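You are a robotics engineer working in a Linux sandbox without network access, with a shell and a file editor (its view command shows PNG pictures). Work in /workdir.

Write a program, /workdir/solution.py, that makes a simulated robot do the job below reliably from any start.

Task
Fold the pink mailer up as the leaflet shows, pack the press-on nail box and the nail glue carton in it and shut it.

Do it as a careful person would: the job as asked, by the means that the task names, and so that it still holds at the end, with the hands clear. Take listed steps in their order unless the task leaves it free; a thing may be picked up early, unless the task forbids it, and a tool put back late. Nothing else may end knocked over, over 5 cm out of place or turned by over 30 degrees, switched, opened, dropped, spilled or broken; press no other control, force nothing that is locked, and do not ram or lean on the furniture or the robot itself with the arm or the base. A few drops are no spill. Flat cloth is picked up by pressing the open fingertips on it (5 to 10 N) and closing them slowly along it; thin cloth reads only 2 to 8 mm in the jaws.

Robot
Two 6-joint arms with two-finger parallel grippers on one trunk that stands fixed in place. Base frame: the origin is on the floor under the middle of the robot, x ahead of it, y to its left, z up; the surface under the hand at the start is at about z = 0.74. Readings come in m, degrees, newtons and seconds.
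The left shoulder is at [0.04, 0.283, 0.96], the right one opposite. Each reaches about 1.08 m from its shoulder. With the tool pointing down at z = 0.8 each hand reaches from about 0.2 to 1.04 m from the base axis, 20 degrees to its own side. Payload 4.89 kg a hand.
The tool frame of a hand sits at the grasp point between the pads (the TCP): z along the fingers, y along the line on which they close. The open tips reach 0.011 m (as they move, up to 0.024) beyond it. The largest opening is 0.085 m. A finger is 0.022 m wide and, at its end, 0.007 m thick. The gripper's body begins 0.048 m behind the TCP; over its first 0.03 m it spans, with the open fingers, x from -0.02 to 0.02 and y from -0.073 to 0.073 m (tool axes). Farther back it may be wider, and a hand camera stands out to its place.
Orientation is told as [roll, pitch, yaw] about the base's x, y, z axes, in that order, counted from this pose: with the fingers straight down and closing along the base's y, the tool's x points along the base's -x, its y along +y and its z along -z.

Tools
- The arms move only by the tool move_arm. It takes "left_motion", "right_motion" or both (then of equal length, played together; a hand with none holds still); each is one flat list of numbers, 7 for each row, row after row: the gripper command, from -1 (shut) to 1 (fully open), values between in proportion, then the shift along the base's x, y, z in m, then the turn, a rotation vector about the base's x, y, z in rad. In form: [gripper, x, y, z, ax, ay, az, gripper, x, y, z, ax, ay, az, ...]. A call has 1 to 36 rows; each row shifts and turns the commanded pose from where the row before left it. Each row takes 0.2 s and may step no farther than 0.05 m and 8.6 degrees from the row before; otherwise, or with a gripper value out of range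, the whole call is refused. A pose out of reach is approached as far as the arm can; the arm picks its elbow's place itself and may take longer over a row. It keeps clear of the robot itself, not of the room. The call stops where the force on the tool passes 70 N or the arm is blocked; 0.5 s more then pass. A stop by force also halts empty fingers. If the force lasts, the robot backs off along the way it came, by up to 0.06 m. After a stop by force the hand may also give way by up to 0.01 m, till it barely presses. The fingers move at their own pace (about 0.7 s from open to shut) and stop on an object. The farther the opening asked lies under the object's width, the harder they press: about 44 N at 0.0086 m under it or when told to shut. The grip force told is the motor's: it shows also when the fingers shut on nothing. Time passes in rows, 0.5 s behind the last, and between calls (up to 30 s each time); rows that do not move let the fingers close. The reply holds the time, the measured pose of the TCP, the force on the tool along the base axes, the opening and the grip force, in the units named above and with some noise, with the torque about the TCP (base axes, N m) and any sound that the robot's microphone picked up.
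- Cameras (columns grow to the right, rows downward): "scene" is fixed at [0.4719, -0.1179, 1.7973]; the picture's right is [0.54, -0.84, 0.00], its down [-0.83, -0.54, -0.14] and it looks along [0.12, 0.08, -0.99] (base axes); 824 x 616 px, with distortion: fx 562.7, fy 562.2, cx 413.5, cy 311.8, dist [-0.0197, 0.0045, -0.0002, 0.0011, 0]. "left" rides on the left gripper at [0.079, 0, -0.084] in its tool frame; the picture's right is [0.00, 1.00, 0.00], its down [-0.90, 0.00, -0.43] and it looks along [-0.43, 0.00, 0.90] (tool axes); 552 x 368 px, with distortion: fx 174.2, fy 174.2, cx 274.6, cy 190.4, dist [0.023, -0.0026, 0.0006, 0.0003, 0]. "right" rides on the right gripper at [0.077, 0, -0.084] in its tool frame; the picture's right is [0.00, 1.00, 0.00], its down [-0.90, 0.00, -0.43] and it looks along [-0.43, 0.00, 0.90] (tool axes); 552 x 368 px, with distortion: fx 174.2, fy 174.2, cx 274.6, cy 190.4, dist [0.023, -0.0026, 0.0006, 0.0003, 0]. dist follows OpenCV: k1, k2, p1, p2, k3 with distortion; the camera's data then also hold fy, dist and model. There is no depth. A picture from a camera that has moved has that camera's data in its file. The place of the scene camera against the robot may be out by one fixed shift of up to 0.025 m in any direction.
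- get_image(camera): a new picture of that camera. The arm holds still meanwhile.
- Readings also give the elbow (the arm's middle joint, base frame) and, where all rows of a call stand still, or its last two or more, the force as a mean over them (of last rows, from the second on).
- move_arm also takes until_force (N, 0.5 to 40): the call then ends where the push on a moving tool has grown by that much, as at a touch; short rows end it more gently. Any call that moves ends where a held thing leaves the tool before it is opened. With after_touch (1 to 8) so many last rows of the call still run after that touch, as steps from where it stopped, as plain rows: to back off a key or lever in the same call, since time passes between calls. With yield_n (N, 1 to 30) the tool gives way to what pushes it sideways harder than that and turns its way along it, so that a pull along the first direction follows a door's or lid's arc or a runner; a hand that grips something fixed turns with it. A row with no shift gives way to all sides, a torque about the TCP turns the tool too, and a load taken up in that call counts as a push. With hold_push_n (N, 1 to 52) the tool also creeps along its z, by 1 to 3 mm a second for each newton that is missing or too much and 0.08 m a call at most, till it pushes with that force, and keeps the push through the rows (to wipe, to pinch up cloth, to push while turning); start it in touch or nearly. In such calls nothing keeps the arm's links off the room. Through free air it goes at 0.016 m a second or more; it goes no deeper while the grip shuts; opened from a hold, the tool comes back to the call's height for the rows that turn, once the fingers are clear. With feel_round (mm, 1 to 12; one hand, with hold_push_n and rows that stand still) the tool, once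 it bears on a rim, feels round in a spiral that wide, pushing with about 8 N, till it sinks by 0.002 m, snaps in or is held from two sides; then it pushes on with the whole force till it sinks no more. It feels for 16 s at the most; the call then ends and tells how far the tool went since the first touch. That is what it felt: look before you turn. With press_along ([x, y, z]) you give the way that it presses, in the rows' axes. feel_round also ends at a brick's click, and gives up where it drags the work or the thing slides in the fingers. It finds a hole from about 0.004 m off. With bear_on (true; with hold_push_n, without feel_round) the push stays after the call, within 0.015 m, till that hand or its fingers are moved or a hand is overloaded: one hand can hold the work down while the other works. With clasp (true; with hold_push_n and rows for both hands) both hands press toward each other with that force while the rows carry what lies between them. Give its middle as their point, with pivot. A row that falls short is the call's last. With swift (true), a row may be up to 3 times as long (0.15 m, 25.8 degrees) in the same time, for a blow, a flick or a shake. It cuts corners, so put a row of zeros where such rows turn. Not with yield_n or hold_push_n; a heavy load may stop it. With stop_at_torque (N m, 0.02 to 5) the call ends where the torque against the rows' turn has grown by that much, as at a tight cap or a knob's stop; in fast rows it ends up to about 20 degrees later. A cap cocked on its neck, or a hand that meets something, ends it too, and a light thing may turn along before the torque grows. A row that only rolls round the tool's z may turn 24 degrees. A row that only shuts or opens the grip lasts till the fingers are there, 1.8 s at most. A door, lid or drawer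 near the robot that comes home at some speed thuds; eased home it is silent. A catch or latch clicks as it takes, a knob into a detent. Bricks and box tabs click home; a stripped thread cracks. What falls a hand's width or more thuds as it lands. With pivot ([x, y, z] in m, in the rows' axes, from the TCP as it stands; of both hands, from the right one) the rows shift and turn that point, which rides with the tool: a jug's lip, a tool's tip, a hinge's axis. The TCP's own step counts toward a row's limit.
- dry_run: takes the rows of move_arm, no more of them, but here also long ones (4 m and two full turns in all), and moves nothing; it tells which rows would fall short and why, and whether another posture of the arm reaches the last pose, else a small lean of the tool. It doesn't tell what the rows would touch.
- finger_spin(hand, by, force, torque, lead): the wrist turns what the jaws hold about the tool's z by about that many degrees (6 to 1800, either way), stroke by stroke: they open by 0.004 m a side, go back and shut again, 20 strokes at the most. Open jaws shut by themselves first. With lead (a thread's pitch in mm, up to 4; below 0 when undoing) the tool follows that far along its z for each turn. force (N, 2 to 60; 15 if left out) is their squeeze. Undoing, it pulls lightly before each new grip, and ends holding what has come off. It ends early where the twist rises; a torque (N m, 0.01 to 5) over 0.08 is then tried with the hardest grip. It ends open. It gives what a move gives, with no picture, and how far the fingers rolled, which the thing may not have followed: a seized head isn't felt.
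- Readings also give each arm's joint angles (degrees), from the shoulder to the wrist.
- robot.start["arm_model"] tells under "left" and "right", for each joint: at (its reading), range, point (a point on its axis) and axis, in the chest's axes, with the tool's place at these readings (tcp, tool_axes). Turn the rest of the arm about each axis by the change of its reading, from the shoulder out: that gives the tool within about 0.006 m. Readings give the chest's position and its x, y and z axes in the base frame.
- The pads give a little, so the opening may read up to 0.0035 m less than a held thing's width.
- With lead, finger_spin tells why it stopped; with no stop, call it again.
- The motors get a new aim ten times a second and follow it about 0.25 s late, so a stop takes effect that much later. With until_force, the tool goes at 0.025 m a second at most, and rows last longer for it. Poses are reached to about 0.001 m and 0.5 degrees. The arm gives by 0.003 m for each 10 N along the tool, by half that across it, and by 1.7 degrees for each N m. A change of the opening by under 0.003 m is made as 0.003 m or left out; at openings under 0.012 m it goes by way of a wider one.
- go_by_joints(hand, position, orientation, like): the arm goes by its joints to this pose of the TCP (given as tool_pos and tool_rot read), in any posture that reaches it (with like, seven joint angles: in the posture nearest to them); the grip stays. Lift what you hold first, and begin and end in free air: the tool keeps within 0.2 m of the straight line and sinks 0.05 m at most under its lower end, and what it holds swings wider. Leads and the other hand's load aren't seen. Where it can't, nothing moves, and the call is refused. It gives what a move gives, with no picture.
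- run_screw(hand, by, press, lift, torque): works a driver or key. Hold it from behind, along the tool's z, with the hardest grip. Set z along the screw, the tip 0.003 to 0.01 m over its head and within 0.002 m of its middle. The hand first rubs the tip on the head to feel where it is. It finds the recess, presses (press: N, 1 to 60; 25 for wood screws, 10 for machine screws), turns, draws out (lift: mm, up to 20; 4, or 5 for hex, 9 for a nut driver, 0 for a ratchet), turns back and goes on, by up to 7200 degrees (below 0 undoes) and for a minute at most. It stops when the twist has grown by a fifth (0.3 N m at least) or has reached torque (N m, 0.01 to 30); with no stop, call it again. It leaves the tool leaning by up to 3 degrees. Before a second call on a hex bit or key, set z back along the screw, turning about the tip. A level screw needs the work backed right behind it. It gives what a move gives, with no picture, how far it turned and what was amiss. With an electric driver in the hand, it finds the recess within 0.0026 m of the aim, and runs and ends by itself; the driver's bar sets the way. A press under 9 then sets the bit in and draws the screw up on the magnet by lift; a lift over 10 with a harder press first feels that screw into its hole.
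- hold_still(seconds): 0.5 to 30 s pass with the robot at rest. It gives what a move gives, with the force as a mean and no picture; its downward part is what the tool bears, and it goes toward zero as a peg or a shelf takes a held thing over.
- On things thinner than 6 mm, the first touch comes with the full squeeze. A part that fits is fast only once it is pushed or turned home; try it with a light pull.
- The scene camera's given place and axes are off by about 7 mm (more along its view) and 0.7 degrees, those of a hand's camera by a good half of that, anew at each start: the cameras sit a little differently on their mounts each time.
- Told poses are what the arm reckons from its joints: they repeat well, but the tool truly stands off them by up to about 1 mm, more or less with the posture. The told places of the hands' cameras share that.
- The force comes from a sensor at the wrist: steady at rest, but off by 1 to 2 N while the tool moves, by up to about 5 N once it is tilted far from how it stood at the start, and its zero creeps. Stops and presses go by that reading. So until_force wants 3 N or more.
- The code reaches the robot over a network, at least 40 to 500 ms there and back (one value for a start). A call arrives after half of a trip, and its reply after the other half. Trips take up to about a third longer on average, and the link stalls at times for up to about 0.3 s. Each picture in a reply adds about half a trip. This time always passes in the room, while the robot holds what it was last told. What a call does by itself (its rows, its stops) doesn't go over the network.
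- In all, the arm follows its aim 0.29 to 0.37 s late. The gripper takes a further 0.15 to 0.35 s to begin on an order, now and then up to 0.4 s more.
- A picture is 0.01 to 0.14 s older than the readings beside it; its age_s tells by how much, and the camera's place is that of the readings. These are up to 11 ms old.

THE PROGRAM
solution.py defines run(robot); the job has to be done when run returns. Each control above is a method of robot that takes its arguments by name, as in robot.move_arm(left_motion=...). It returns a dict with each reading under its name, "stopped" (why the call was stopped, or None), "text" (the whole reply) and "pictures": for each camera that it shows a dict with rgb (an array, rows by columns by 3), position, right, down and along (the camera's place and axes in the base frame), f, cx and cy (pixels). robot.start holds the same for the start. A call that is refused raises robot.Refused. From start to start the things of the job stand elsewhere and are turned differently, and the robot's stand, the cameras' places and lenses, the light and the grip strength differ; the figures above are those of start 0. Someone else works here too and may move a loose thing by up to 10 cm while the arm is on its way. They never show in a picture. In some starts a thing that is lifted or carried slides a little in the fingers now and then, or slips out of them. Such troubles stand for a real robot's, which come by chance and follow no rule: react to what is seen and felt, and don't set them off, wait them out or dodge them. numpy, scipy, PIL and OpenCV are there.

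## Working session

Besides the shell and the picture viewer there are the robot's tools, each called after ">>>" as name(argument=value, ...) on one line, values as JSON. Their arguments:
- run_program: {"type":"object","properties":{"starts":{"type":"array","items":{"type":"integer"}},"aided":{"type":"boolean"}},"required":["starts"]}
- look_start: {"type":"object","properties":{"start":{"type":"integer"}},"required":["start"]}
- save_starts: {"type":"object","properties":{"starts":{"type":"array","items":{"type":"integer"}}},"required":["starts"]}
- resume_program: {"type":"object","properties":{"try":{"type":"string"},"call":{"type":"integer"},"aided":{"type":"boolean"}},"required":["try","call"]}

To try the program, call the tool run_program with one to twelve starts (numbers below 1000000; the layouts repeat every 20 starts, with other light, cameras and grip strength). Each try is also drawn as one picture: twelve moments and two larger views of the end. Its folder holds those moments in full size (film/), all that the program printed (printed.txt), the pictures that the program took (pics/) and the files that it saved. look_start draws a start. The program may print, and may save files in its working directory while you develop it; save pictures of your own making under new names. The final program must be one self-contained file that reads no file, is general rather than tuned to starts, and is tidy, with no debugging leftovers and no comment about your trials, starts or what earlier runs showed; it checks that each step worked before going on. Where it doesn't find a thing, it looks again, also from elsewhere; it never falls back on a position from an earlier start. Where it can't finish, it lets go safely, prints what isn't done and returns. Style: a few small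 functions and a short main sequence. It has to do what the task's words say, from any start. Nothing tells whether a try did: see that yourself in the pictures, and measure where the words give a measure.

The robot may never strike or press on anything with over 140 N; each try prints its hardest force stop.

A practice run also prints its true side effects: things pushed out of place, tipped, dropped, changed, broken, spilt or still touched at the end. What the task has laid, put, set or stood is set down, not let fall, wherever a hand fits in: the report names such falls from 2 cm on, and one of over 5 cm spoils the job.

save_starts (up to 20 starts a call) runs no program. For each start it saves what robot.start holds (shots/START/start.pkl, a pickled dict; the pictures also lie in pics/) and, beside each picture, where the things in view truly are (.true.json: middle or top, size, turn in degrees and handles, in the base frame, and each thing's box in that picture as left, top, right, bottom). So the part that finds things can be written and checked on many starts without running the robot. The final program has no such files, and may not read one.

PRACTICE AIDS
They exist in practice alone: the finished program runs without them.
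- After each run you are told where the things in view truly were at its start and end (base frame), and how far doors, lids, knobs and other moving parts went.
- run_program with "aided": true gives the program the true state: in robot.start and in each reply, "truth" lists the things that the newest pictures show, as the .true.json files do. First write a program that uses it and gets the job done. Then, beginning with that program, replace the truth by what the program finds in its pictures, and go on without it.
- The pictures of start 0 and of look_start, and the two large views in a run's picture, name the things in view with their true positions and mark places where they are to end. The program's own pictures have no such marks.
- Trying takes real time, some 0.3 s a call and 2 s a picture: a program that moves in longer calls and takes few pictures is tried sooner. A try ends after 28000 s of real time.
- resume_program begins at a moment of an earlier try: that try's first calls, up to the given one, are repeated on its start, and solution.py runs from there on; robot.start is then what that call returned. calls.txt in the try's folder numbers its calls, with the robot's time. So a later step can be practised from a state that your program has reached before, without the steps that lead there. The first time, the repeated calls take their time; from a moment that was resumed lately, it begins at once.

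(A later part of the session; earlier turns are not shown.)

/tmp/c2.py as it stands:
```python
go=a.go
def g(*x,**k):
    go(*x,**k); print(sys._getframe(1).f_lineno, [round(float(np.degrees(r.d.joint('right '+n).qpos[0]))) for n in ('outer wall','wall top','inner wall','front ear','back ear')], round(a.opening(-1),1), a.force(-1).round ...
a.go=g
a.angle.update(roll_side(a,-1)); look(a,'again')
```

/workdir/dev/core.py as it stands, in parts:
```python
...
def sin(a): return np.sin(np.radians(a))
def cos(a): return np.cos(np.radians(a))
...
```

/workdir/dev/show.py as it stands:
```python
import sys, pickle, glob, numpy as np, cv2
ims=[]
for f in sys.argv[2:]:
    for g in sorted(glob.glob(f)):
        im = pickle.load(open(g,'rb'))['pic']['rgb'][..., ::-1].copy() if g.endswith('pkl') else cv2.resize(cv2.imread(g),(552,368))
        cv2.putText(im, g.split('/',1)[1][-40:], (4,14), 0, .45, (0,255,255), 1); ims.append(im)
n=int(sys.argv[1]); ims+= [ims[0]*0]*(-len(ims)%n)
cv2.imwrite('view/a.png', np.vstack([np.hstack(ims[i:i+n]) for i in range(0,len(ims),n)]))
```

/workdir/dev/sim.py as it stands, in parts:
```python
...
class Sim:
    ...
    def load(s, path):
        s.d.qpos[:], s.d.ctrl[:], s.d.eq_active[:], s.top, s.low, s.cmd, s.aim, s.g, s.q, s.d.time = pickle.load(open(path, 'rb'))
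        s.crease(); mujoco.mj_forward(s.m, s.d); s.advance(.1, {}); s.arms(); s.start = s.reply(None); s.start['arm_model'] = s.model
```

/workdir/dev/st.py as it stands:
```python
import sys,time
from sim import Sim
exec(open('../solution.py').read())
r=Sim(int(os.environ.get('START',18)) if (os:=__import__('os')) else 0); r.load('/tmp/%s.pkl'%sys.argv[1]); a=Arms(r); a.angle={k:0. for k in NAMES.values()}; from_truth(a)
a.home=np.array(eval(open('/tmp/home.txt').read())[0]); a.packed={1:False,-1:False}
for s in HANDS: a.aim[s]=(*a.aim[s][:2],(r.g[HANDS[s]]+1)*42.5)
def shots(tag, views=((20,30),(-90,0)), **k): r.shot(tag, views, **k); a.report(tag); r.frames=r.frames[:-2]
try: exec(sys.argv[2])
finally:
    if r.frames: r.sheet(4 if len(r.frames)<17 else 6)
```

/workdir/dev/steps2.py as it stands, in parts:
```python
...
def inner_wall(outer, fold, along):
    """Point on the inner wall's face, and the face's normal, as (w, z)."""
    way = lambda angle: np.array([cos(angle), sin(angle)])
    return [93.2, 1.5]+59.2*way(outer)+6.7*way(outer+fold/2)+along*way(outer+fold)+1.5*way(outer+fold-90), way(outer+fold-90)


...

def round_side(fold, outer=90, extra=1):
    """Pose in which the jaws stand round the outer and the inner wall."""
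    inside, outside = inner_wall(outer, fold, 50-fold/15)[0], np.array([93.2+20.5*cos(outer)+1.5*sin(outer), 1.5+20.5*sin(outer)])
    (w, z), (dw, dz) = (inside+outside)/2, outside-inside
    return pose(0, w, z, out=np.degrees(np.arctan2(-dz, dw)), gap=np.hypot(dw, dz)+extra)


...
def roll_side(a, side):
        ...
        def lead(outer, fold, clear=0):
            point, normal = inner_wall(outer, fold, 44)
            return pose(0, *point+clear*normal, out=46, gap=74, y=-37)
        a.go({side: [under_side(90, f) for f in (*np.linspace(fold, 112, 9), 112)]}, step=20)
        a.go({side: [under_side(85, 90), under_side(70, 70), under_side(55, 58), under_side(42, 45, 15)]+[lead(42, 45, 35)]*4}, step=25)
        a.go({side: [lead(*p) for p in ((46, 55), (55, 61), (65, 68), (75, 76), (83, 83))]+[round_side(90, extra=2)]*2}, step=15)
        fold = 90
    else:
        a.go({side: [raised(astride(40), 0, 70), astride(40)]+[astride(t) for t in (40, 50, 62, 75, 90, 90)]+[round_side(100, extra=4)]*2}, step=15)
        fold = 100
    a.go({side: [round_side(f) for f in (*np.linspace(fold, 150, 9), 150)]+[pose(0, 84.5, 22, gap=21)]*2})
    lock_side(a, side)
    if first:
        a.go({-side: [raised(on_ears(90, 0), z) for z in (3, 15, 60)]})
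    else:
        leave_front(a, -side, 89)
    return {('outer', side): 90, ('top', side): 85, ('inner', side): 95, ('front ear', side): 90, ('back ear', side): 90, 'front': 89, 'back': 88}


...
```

View /workdir/view/s.png

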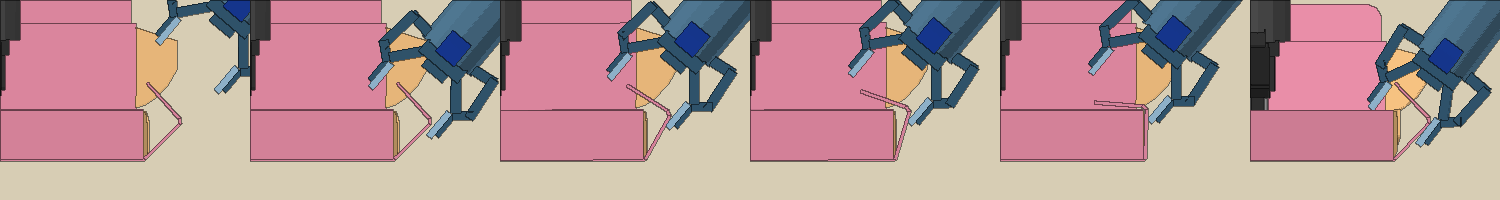

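```bash
cd /workdir/dev; python3 - <<'E'
s=open('steps2.py').read()
def sub(a,b):
    global s
    assert s.count(a)==1,(s.count(a),a); s=s.replace(a,b)
sub('def round_side(fold, outer=90, extra=1):','def round_side(fold, height=22, extra=1):')
sub("inner_wall(outer, fold, 50-fold/15)[0], np.array([93.2+20.5*cos(outer)+1.5*sin(outer), 1.5+20.5*sin(outer)])","inner_wall(90, fold, 50-fold/15)[0], np.array([94.7, height])")
sub('''+[round_side(100, extra=4)]*2}, step=15)
        fold = 100
''','''+[round_side(fold, 48, 8)]*3+[round_side(fold+12, 48)]*2}, step=15)
        fold += 18
''')
open('steps2.py','w').write(s)
E
cat core.py steps2.py m3.py > ../solution.py;  HARD=1.0 MU=0.65 python3 st.py unlocked "$(cat /tmp/c2.py)" 2>&1 | cut -c1-200
```

```text
404 [45, 51, 36, 85, 81] 0 [-0.  0. -0.] [0. 0. 0.]
421 [45, 51, 36, 85, 81] 0 [ 0. -0.  0.] [0. 0. 4.]
   [sim 238.2] contact left_cpla / lid 0.4 N
425 [45, 51, 36, 86, 83] 0 [ 0. -0.  0.] [ 1. -0.  7.]
436 [76, 66, 46, 88, 87] 50.7 [-0.  1.  0.] [0. 0. 6.]
438 [89, 66, 102, 90, 90] 19.3 [ 0. -2.  2.] [0. 0. 6.]
384 [90, 67, 113, 90, 90] 9.5 [-0.  2.  1.] [0. 0. 6.]
389 [90, 68, 112, 90, 90] 9.7 [-0.  1.  1.] [0. 0. 6.]
   [sim 253.1] right tabs click
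390 [89, 93, 87, 90, 90] 9.8 [ 0.  1. 32.] [0. 1. 5.]
lock 4 True
   [sim 254.8] contact left lid wing / left_cpla 0.3 N
395 [89, 83, 96, 90, 90] 28.2 [ 0. -0.  0.] [-0.  1.  5.]
441 [89, 83, 96, 90, 90] 28.2 [ 0. -0.  0.] [0. 0. 0.]
573 [89, 83, 96, 90, 90] 84.2 [ 0. -0.  0.] [-0.  0.  0.]
again t260  CLICK [0,0,0]o84 [0,0,0]o84 5,1 y-1| FW88 BW88 LFE85 LBE81 RFE90 RBE90 ROW89 RWT83 RIW96
```

```bash
cd /workdir
python3 dev/show.py 3 'runs/030_start7/log0[1-6]*.pkl' 'runs/030_start7/log1[0-2]*.pkl'
```

```text
(no output)
```

View /workdir/view/a.png

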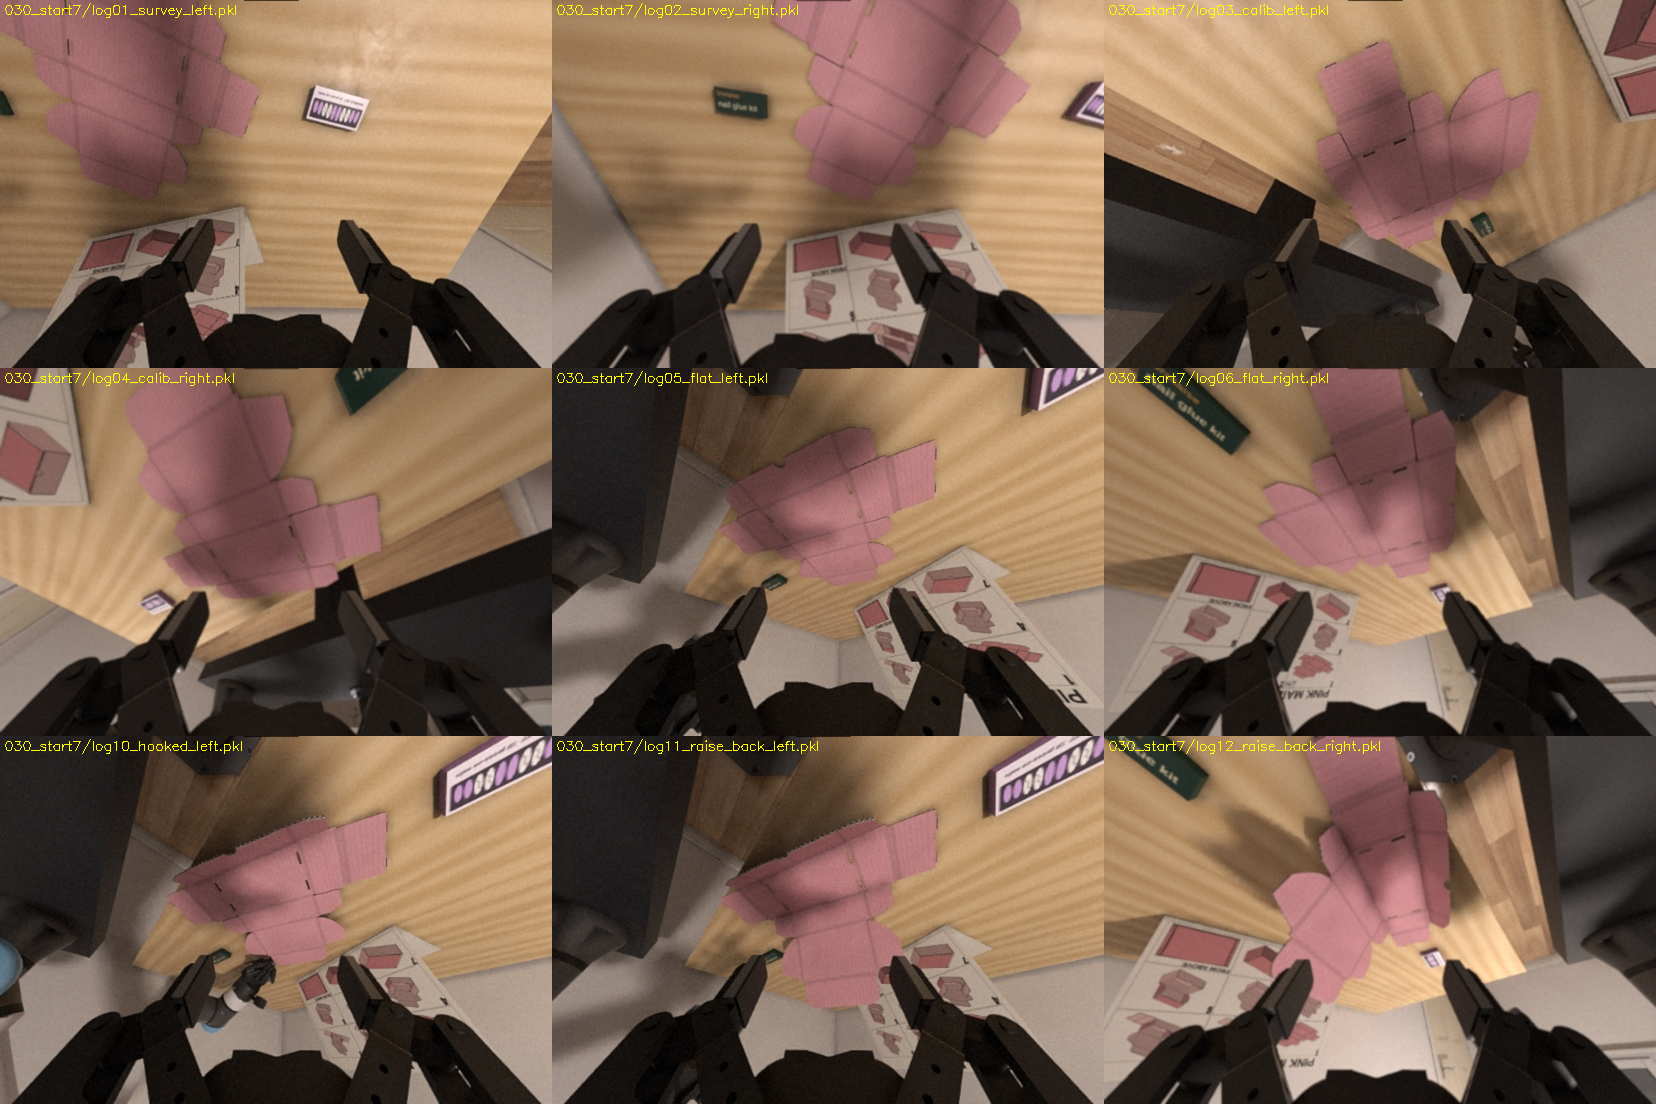

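```bash
cd /workdir; python3 - <<'E'
import pickle,glob,numpy as np,cv2
fs=sorted(glob.glob('runs/030_start7/log*.pkl'))
ims=[]
for k in (15,16,19,20,21,22,23,24,25,26,27,28,31,32,33,36,37,38,41,42):
    g=fs[k-1]; im=pickle.load(open(g,'rb'))['pic']['rgb'][10:310,120:440,::-1].copy(); cv2.putText(im,g.split('/')[-1][3:-4],(4,14),0,.45,(0,255,255),1); ims.append(im)
cv2.imwrite('view/a.png', np.vstack([np.hstack(ims[i:i+5]) for i in range(0,len(ims),5)]))
E
```

```text
(no output)
```

View /workdir/view/a.png

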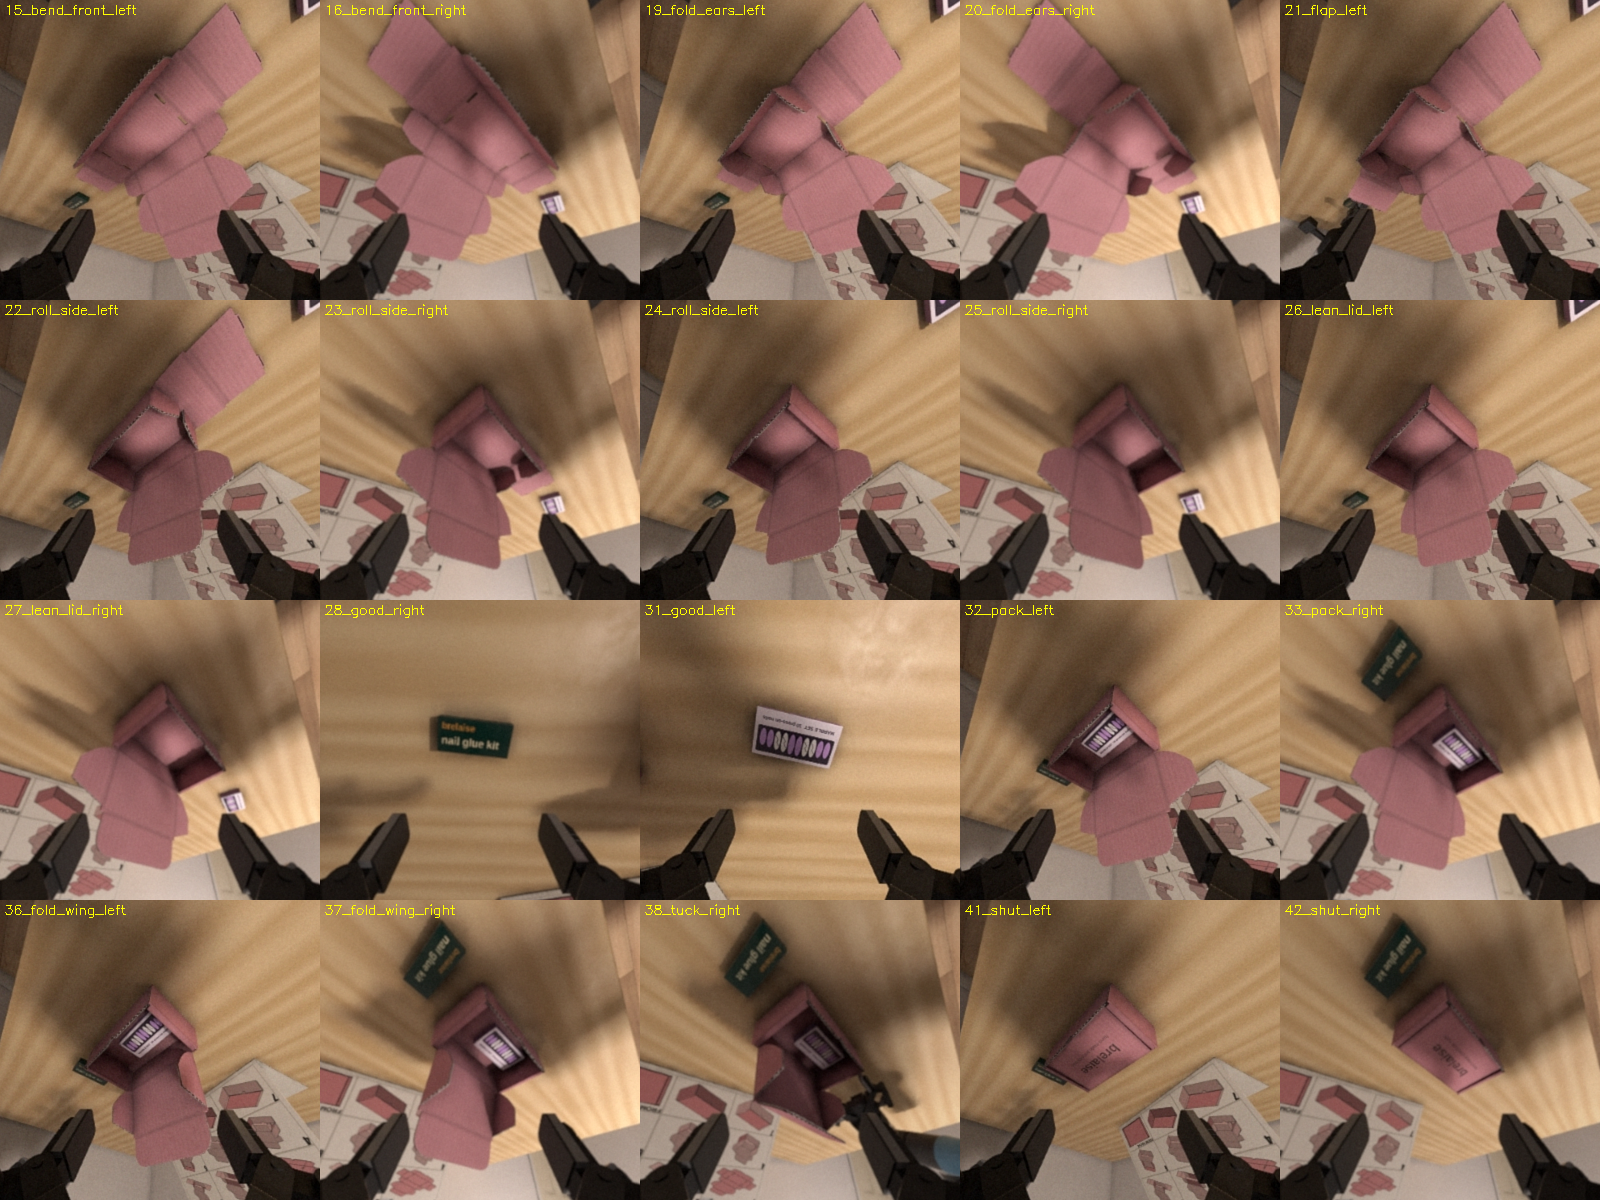

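```bash
cd /workdir; ls; ls dev runs; wc -l dev/*.py
```

```text
dev
pics
runs
shots
solution.py
start0
view
dev:
core.py
e1.py
e2.py
e3.py
e4.py
e5.py
e6.py
e7.py
from.py
lay.py
lib.py
loc.py
loc0.py
m1.py
m2.py
m3.py
mr.py
prof.py
sheet.py
show.py
sim.py
st.py
steps.py
steps2.py
steps_old1.py
steps_old2.py
steps_old3.py
t1.py
t2.py
t3.py
t4.py
vis.py

runs:
002_start9
003_start9
004_start9
005_start9
006_start9
007_start9
008_start9
009_start9
010_start3
010_start9
011_start3
011_start9
012_start2
012_start9
013_start2
013_start9
014_start9
015_start2
015_start9
016_start2
016_start9
017_start2
017_start9
018_start2
018_start9
019_start2
020_start2
021_start2
021_start5
021_start7
021_start9
022_start2
022_start5
022_start7
022_start9
023_start2
023_start4
023_start5
023_start9
024_start17
024_start4
024_start5
024_start7
024_start9
025_start7
026_start7
027_start11
027_start17
027_start4
027_start9
028_start11
029_start0
029_start11
029_start18
029_start4
029_start7
029_start9
030_start0
030_start11
030_start18
030_start4
030_start7
030_start9
031_start0
   148 dev/core.py
    18 dev/e1.py
    17 dev/e2.py
    24 dev/e3.py
    18 dev/e4.py
    43 dev/e5.py
    40 dev/e6.py
    19 dev/e7.py
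     8 dev/from.py
    22 dev/lay.py
    64 dev/lib.py
     4 dev/loc.py
     4 dev/loc0.py
    56 dev/m1.py
    25 dev/m2.py
    59 dev/m3.py
    21 dev/mr.py
    11 dev/prof.py
    19 dev/sheet.py
     8 dev/show.py
   255 dev/sim.py
    10 dev/st.py
   279 dev/steps.py
   408 dev/steps2.py
   149 dev/steps_old1.py
   279 dev/steps_old2.py
   389 dev/steps_old3.py
    15 dev/t1.py
    13 dev/t2.py
    11 dev/t3.py
     9 dev/t4.py
    12 dev/vis.py
  2457 total
```

```bash
cd /workdir/dev; cat core.py
```

```text
import re
_print = print
def print(*x, file=None):
    import os
    _print(*x, file=file or (None if os.path.exists('sim.py') else open('trace.txt', 'a')))
import numpy as np, cv2
from scipy.spatial.transform import Rotation as Rot

HANDS = {1: 'left', -1: 'right'}
DOWN = np.diag([-1., 1., -1.])


def sin(a): return np.sin(np.radians(a))
def cos(a): return np.cos(np.radians(a))
def turn(axes, *angles): return Rot.from_euler(axes, angles if len(axes) > 1 else angles[0], degrees=True).as_matrix()


def pose(u, w, z, out=0, back=0, spin=0, gap=0, x=0, y=0, swing=0):
    """A hand's pose on the mailer, by the middle of its fingertips or a point (x, y) beside it."""
    R = turn('z', -swing) @ turn('zxy', spin, -out, back) @ DOWN
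    reach = np.sqrt(57.5**2-(gap/2-5.7)**2)-33.2
    return np.array([u, w, z])-R @ [x, y, reach], R, gap


def in_steps(ways, step):
    """Fills poses into the hands' ways, so that no step is longer than a row may be."""
    filled = {s: way[:1] for s, way in ways.items()}
    for i in range(1, len(next(iter(ways.values())))):
        legs = {s: (way[i][0]-way[i-1][0], Rot.from_matrix(way[i][1] @ way[i-1][1].T)) for s, way in ways.items()}
        n = int(max(max(np.linalg.norm(d)/step, r.magnitude()/0.148) for d, r in legs.values())-1e-6)+1
        for s, (d, r) in legs.items():
            p, R, _ = ways[s][i-1]
            filled[s] += [(p+d*k/n, (r**(k/n)).as_matrix() @ R, ways[s][i][2]) for k in range(1, n+1)]
    return filled


def rows(way):
    return [float(x) for (p0, R0, _), (p, R, gap) in zip(way, way[1:]) for x in (gap/42.5-1, *(p-p0)/1000, *Rot.from_matrix(R @ R0.T).as_rotvec())]


class Setback(Exception):
    pass


class Arms:
    def __init__(self, robot):
        self.robot, self.reading = robot, robot.start
        self.aim = {s: (*self.measured(s), 85.) for s in HANDS}
        self.origin, self.axes = np.zeros(3), np.eye(3)
        self.level = {s: 0. for s in HANDS}
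        self.T = {}; self.said = {}; self.snd = ''; self.clicked = False; self.learn(robot.start)

    def learn(self, rep):
        for t in rep.get('truth', []) or []: self.T[t['name'].replace('pink mailer ', '')] = t

    def get(self, side, name): return np.array(self.reading[f'{HANDS[side]}_{name}'])

    def measured(self, side): return self.get(side, 'tool_pos')*1000, turn('xyz', *self.get(side, 'tool_rot')) @ DOWN

    def force(self, side): return self.axes.T @ self.get(side, 'wrist_force')*[1, side, 1]

    def settle(self, side):
        self.aim[side] = (*self.measured(side), self.aim[side][2])

    def place(self, side, p):
        M = np.diag([1, side, 1])
        return self.origin+self.axes @ M @ p[0]+[0, 0, self.level[side]], self.axes @ M @ p[1] @ M, p[2]

    def set_frame(self, x, y, yaw):
        self.origin, self.axes = np.array([x, y, 740.]), turn('z', yaw)

    def opening(self, side): return self.get(side, 'opening')*1000

    def held(self, side):
        M = np.diag([1, side, 1]); p, R, gap = self.aim[side]
        return M @ self.axes.T @ (p-self.origin-[0, 0, self.level[side]]), M @ self.axes.T @ R @ M, gap

    def go(self, paths, step=45., **options):
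        """Moves each named hand through its list of poses, in which w counts toward that hand's side."""
        ways = {s: [self.place(s, path[min(i, len(path)-1)]) for i in range(max(map(len, paths.values())))] for s, path in paths.items()}
        for _ in range(12):
            ways = {s: way[1:] for s, way in in_steps({s: [self.aim[s]]+way for s, way in ways.items()}, step).items()}
            before, done = dict(self.aim), 36
            self.reading = self.robot.move_arm(**{HANDS[s]+'_motion': rows([self.aim[s]]+way[:done]) for s, way in ways.items()}, **options)
            self.aim.update({s: way[:done][-1] for s, way in ways.items()})
            self.logged(); self.clicked |= 'click' in self.reading['text']
            stop = self.reading['stopped']
            if stop:
                print('STOP', stop[:70])
                for s in HANDS:
                    self.settle(s)
                if 'left the tool' not in stop:
                    raise Setback(stop)
                done = int(re.search(r'row (\d+)', stop)[1])-1
                count = len(next(iter(ways.values())))
                ways = {s: ways.get(s, [before[s]]*count) for s in HANDS}
            elif 'short' in self.reading['text']:
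                print('SHORT', [l[:150] for l in self.reading['text'].split('\n') if 'short' in l])
                for s in ways:
                    if re.search(HANDS[s]+'.*short', self.reading['text']):
                        self.settle(s)
            ways = {s: way[done:] for s, way in ways.items()}
            if not any(ways.values()):
                return True

    # ---- development helpers
    def logged(self):
        import sys
        r = self.reading; self.snd += ''.join(f' {k.upper()}' for k in ('click', 'thud', 'crack') if k in r['text'])
        if type(self.robot).__name__ == 'Sim': return
        f = sys._getframe(2); self.calls = getattr(self, 'calls', 0)+1
        line = f"{self.calls} {f.f_code.co_name}:{f.f_lineno} t{r['time']}"
        for s in HANDS:
            p, R = self.measured(s); e = self.axes.T @ (p-self.aim[s][0]); ang = np.degrees(Rot.from_matrix(R @ self.aim[s][1].T).magnitude())
            line += f" | F{(self.axes.T @ self.get(s, 'wrist_force')).round().astype(int).tolist()} e{e.round().astype(int).tolist()}/{ang:.0f} o{self.get(s, 'opening')*1000:.1f} g{self.get(s, 'grasp_force'):.0f}".replace(', ', ',')
        extra = [l for l in r['text'].split('\n') if not re.match(r'(time|chest|left_|right_|(left|right) joints allow)', l)]
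        if getattr(self, 'trace', 0):
            seen = {}
            for c in self.trace:
                self.calls += 1
                for t in self.robot.get_image(camera=c).get('truth') or []: seen[t['name'].replace('pink mailer ', '')] = t
            if 'pink mailer' in seen:
                m = seen['pink mailer']; d = self.axes.T @ (np.array(m['centre'])*1000-self.origin); line += f" | {d[0]:.0f},{d[1]:.0f} y{m['yaw']+90:.0f} t{m['tilt']}"
            last = self.__dict__.setdefault('last', {})
            for n, t in seen.items():
                if 'now' in t and abs(t['now']-last.get(n, 0)) > 1: last[n] = t['now']; line += f" {''.join(w[0] for w in n.split()).upper()}{t['now']:.0f}"
        with open('trace.txt', 'a') as fh: print(line, *extra, file=fh)

    def truth_frame(self):
        m = self.T['pink mailer']; self.origin = np.array([m['centre'][0]*1000, m['centre'][1]*1000, 740.]); self.axes = turn('z', m['yaw']+90)

    def note(self, tag, side): self.report(tag, [HANDS[side]])

    def report(self, tag, cam='all', views=None, **kw):
        if type(self.robot).__name__ == 'Sim': self.robot.shot(tag, **({'views': views} if views else {}), **kw)
        if cam:
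            for t in self.T.values(): t['old'] = 1
            for c in cam:
                rep = self.robot.get_image(camera=c); self.learn(rep); self.clicked |= 'click' in rep['text']; self.calls = getattr(self, 'calls', 0)+1
                if rep['pictures']:
                    import pickle
                    self.n = getattr(self, 'n', 0)+1
                    pickle.dump(dict(tag=tag, cam=c, pic=rep['pictures'][c], truth=rep.get('truth'), angle=dict(self.angle), origin=self.origin, axes=self.axes, level=self.level, reading={k: v for k, v in self.reading.items() if k != 'pictures'}), open(f'log{self.n:02d}_{tag}_{c}.pkl', 'wb'))
        m = self.T['pink mailer']; d = self.axes.T @ (np.array(m['centre'])*1000-self.origin)
        short = lambda n: ''.join(w[0] for w in n.split()).upper()
        snd = self.snd; self.snd = ''
        print(f"{tag} t{self.reading['time']:.0f}", snd, *[f"{self.get(s,'wrist_force').round(0).astype(int).tolist()}o{self.get(s,'opening')*1000:.0f}".replace(' ','') for s in HANDS],
              f"{d[0]:.0f},{d[1]:.0f} y{m['yaw']+90:.0f}{' tilt%d' % m['tilt'] if m['tilt'] else ''}|", *([f"{short(n)}{t['now']:.0f}{'?'*t.get('old', 0)}" for n, t in self.T.items() if abs(t.get('now', 0)-self.said.get(n, 0)) > 2 and not self.said.update({n: t['now']})] if cam else []))
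```

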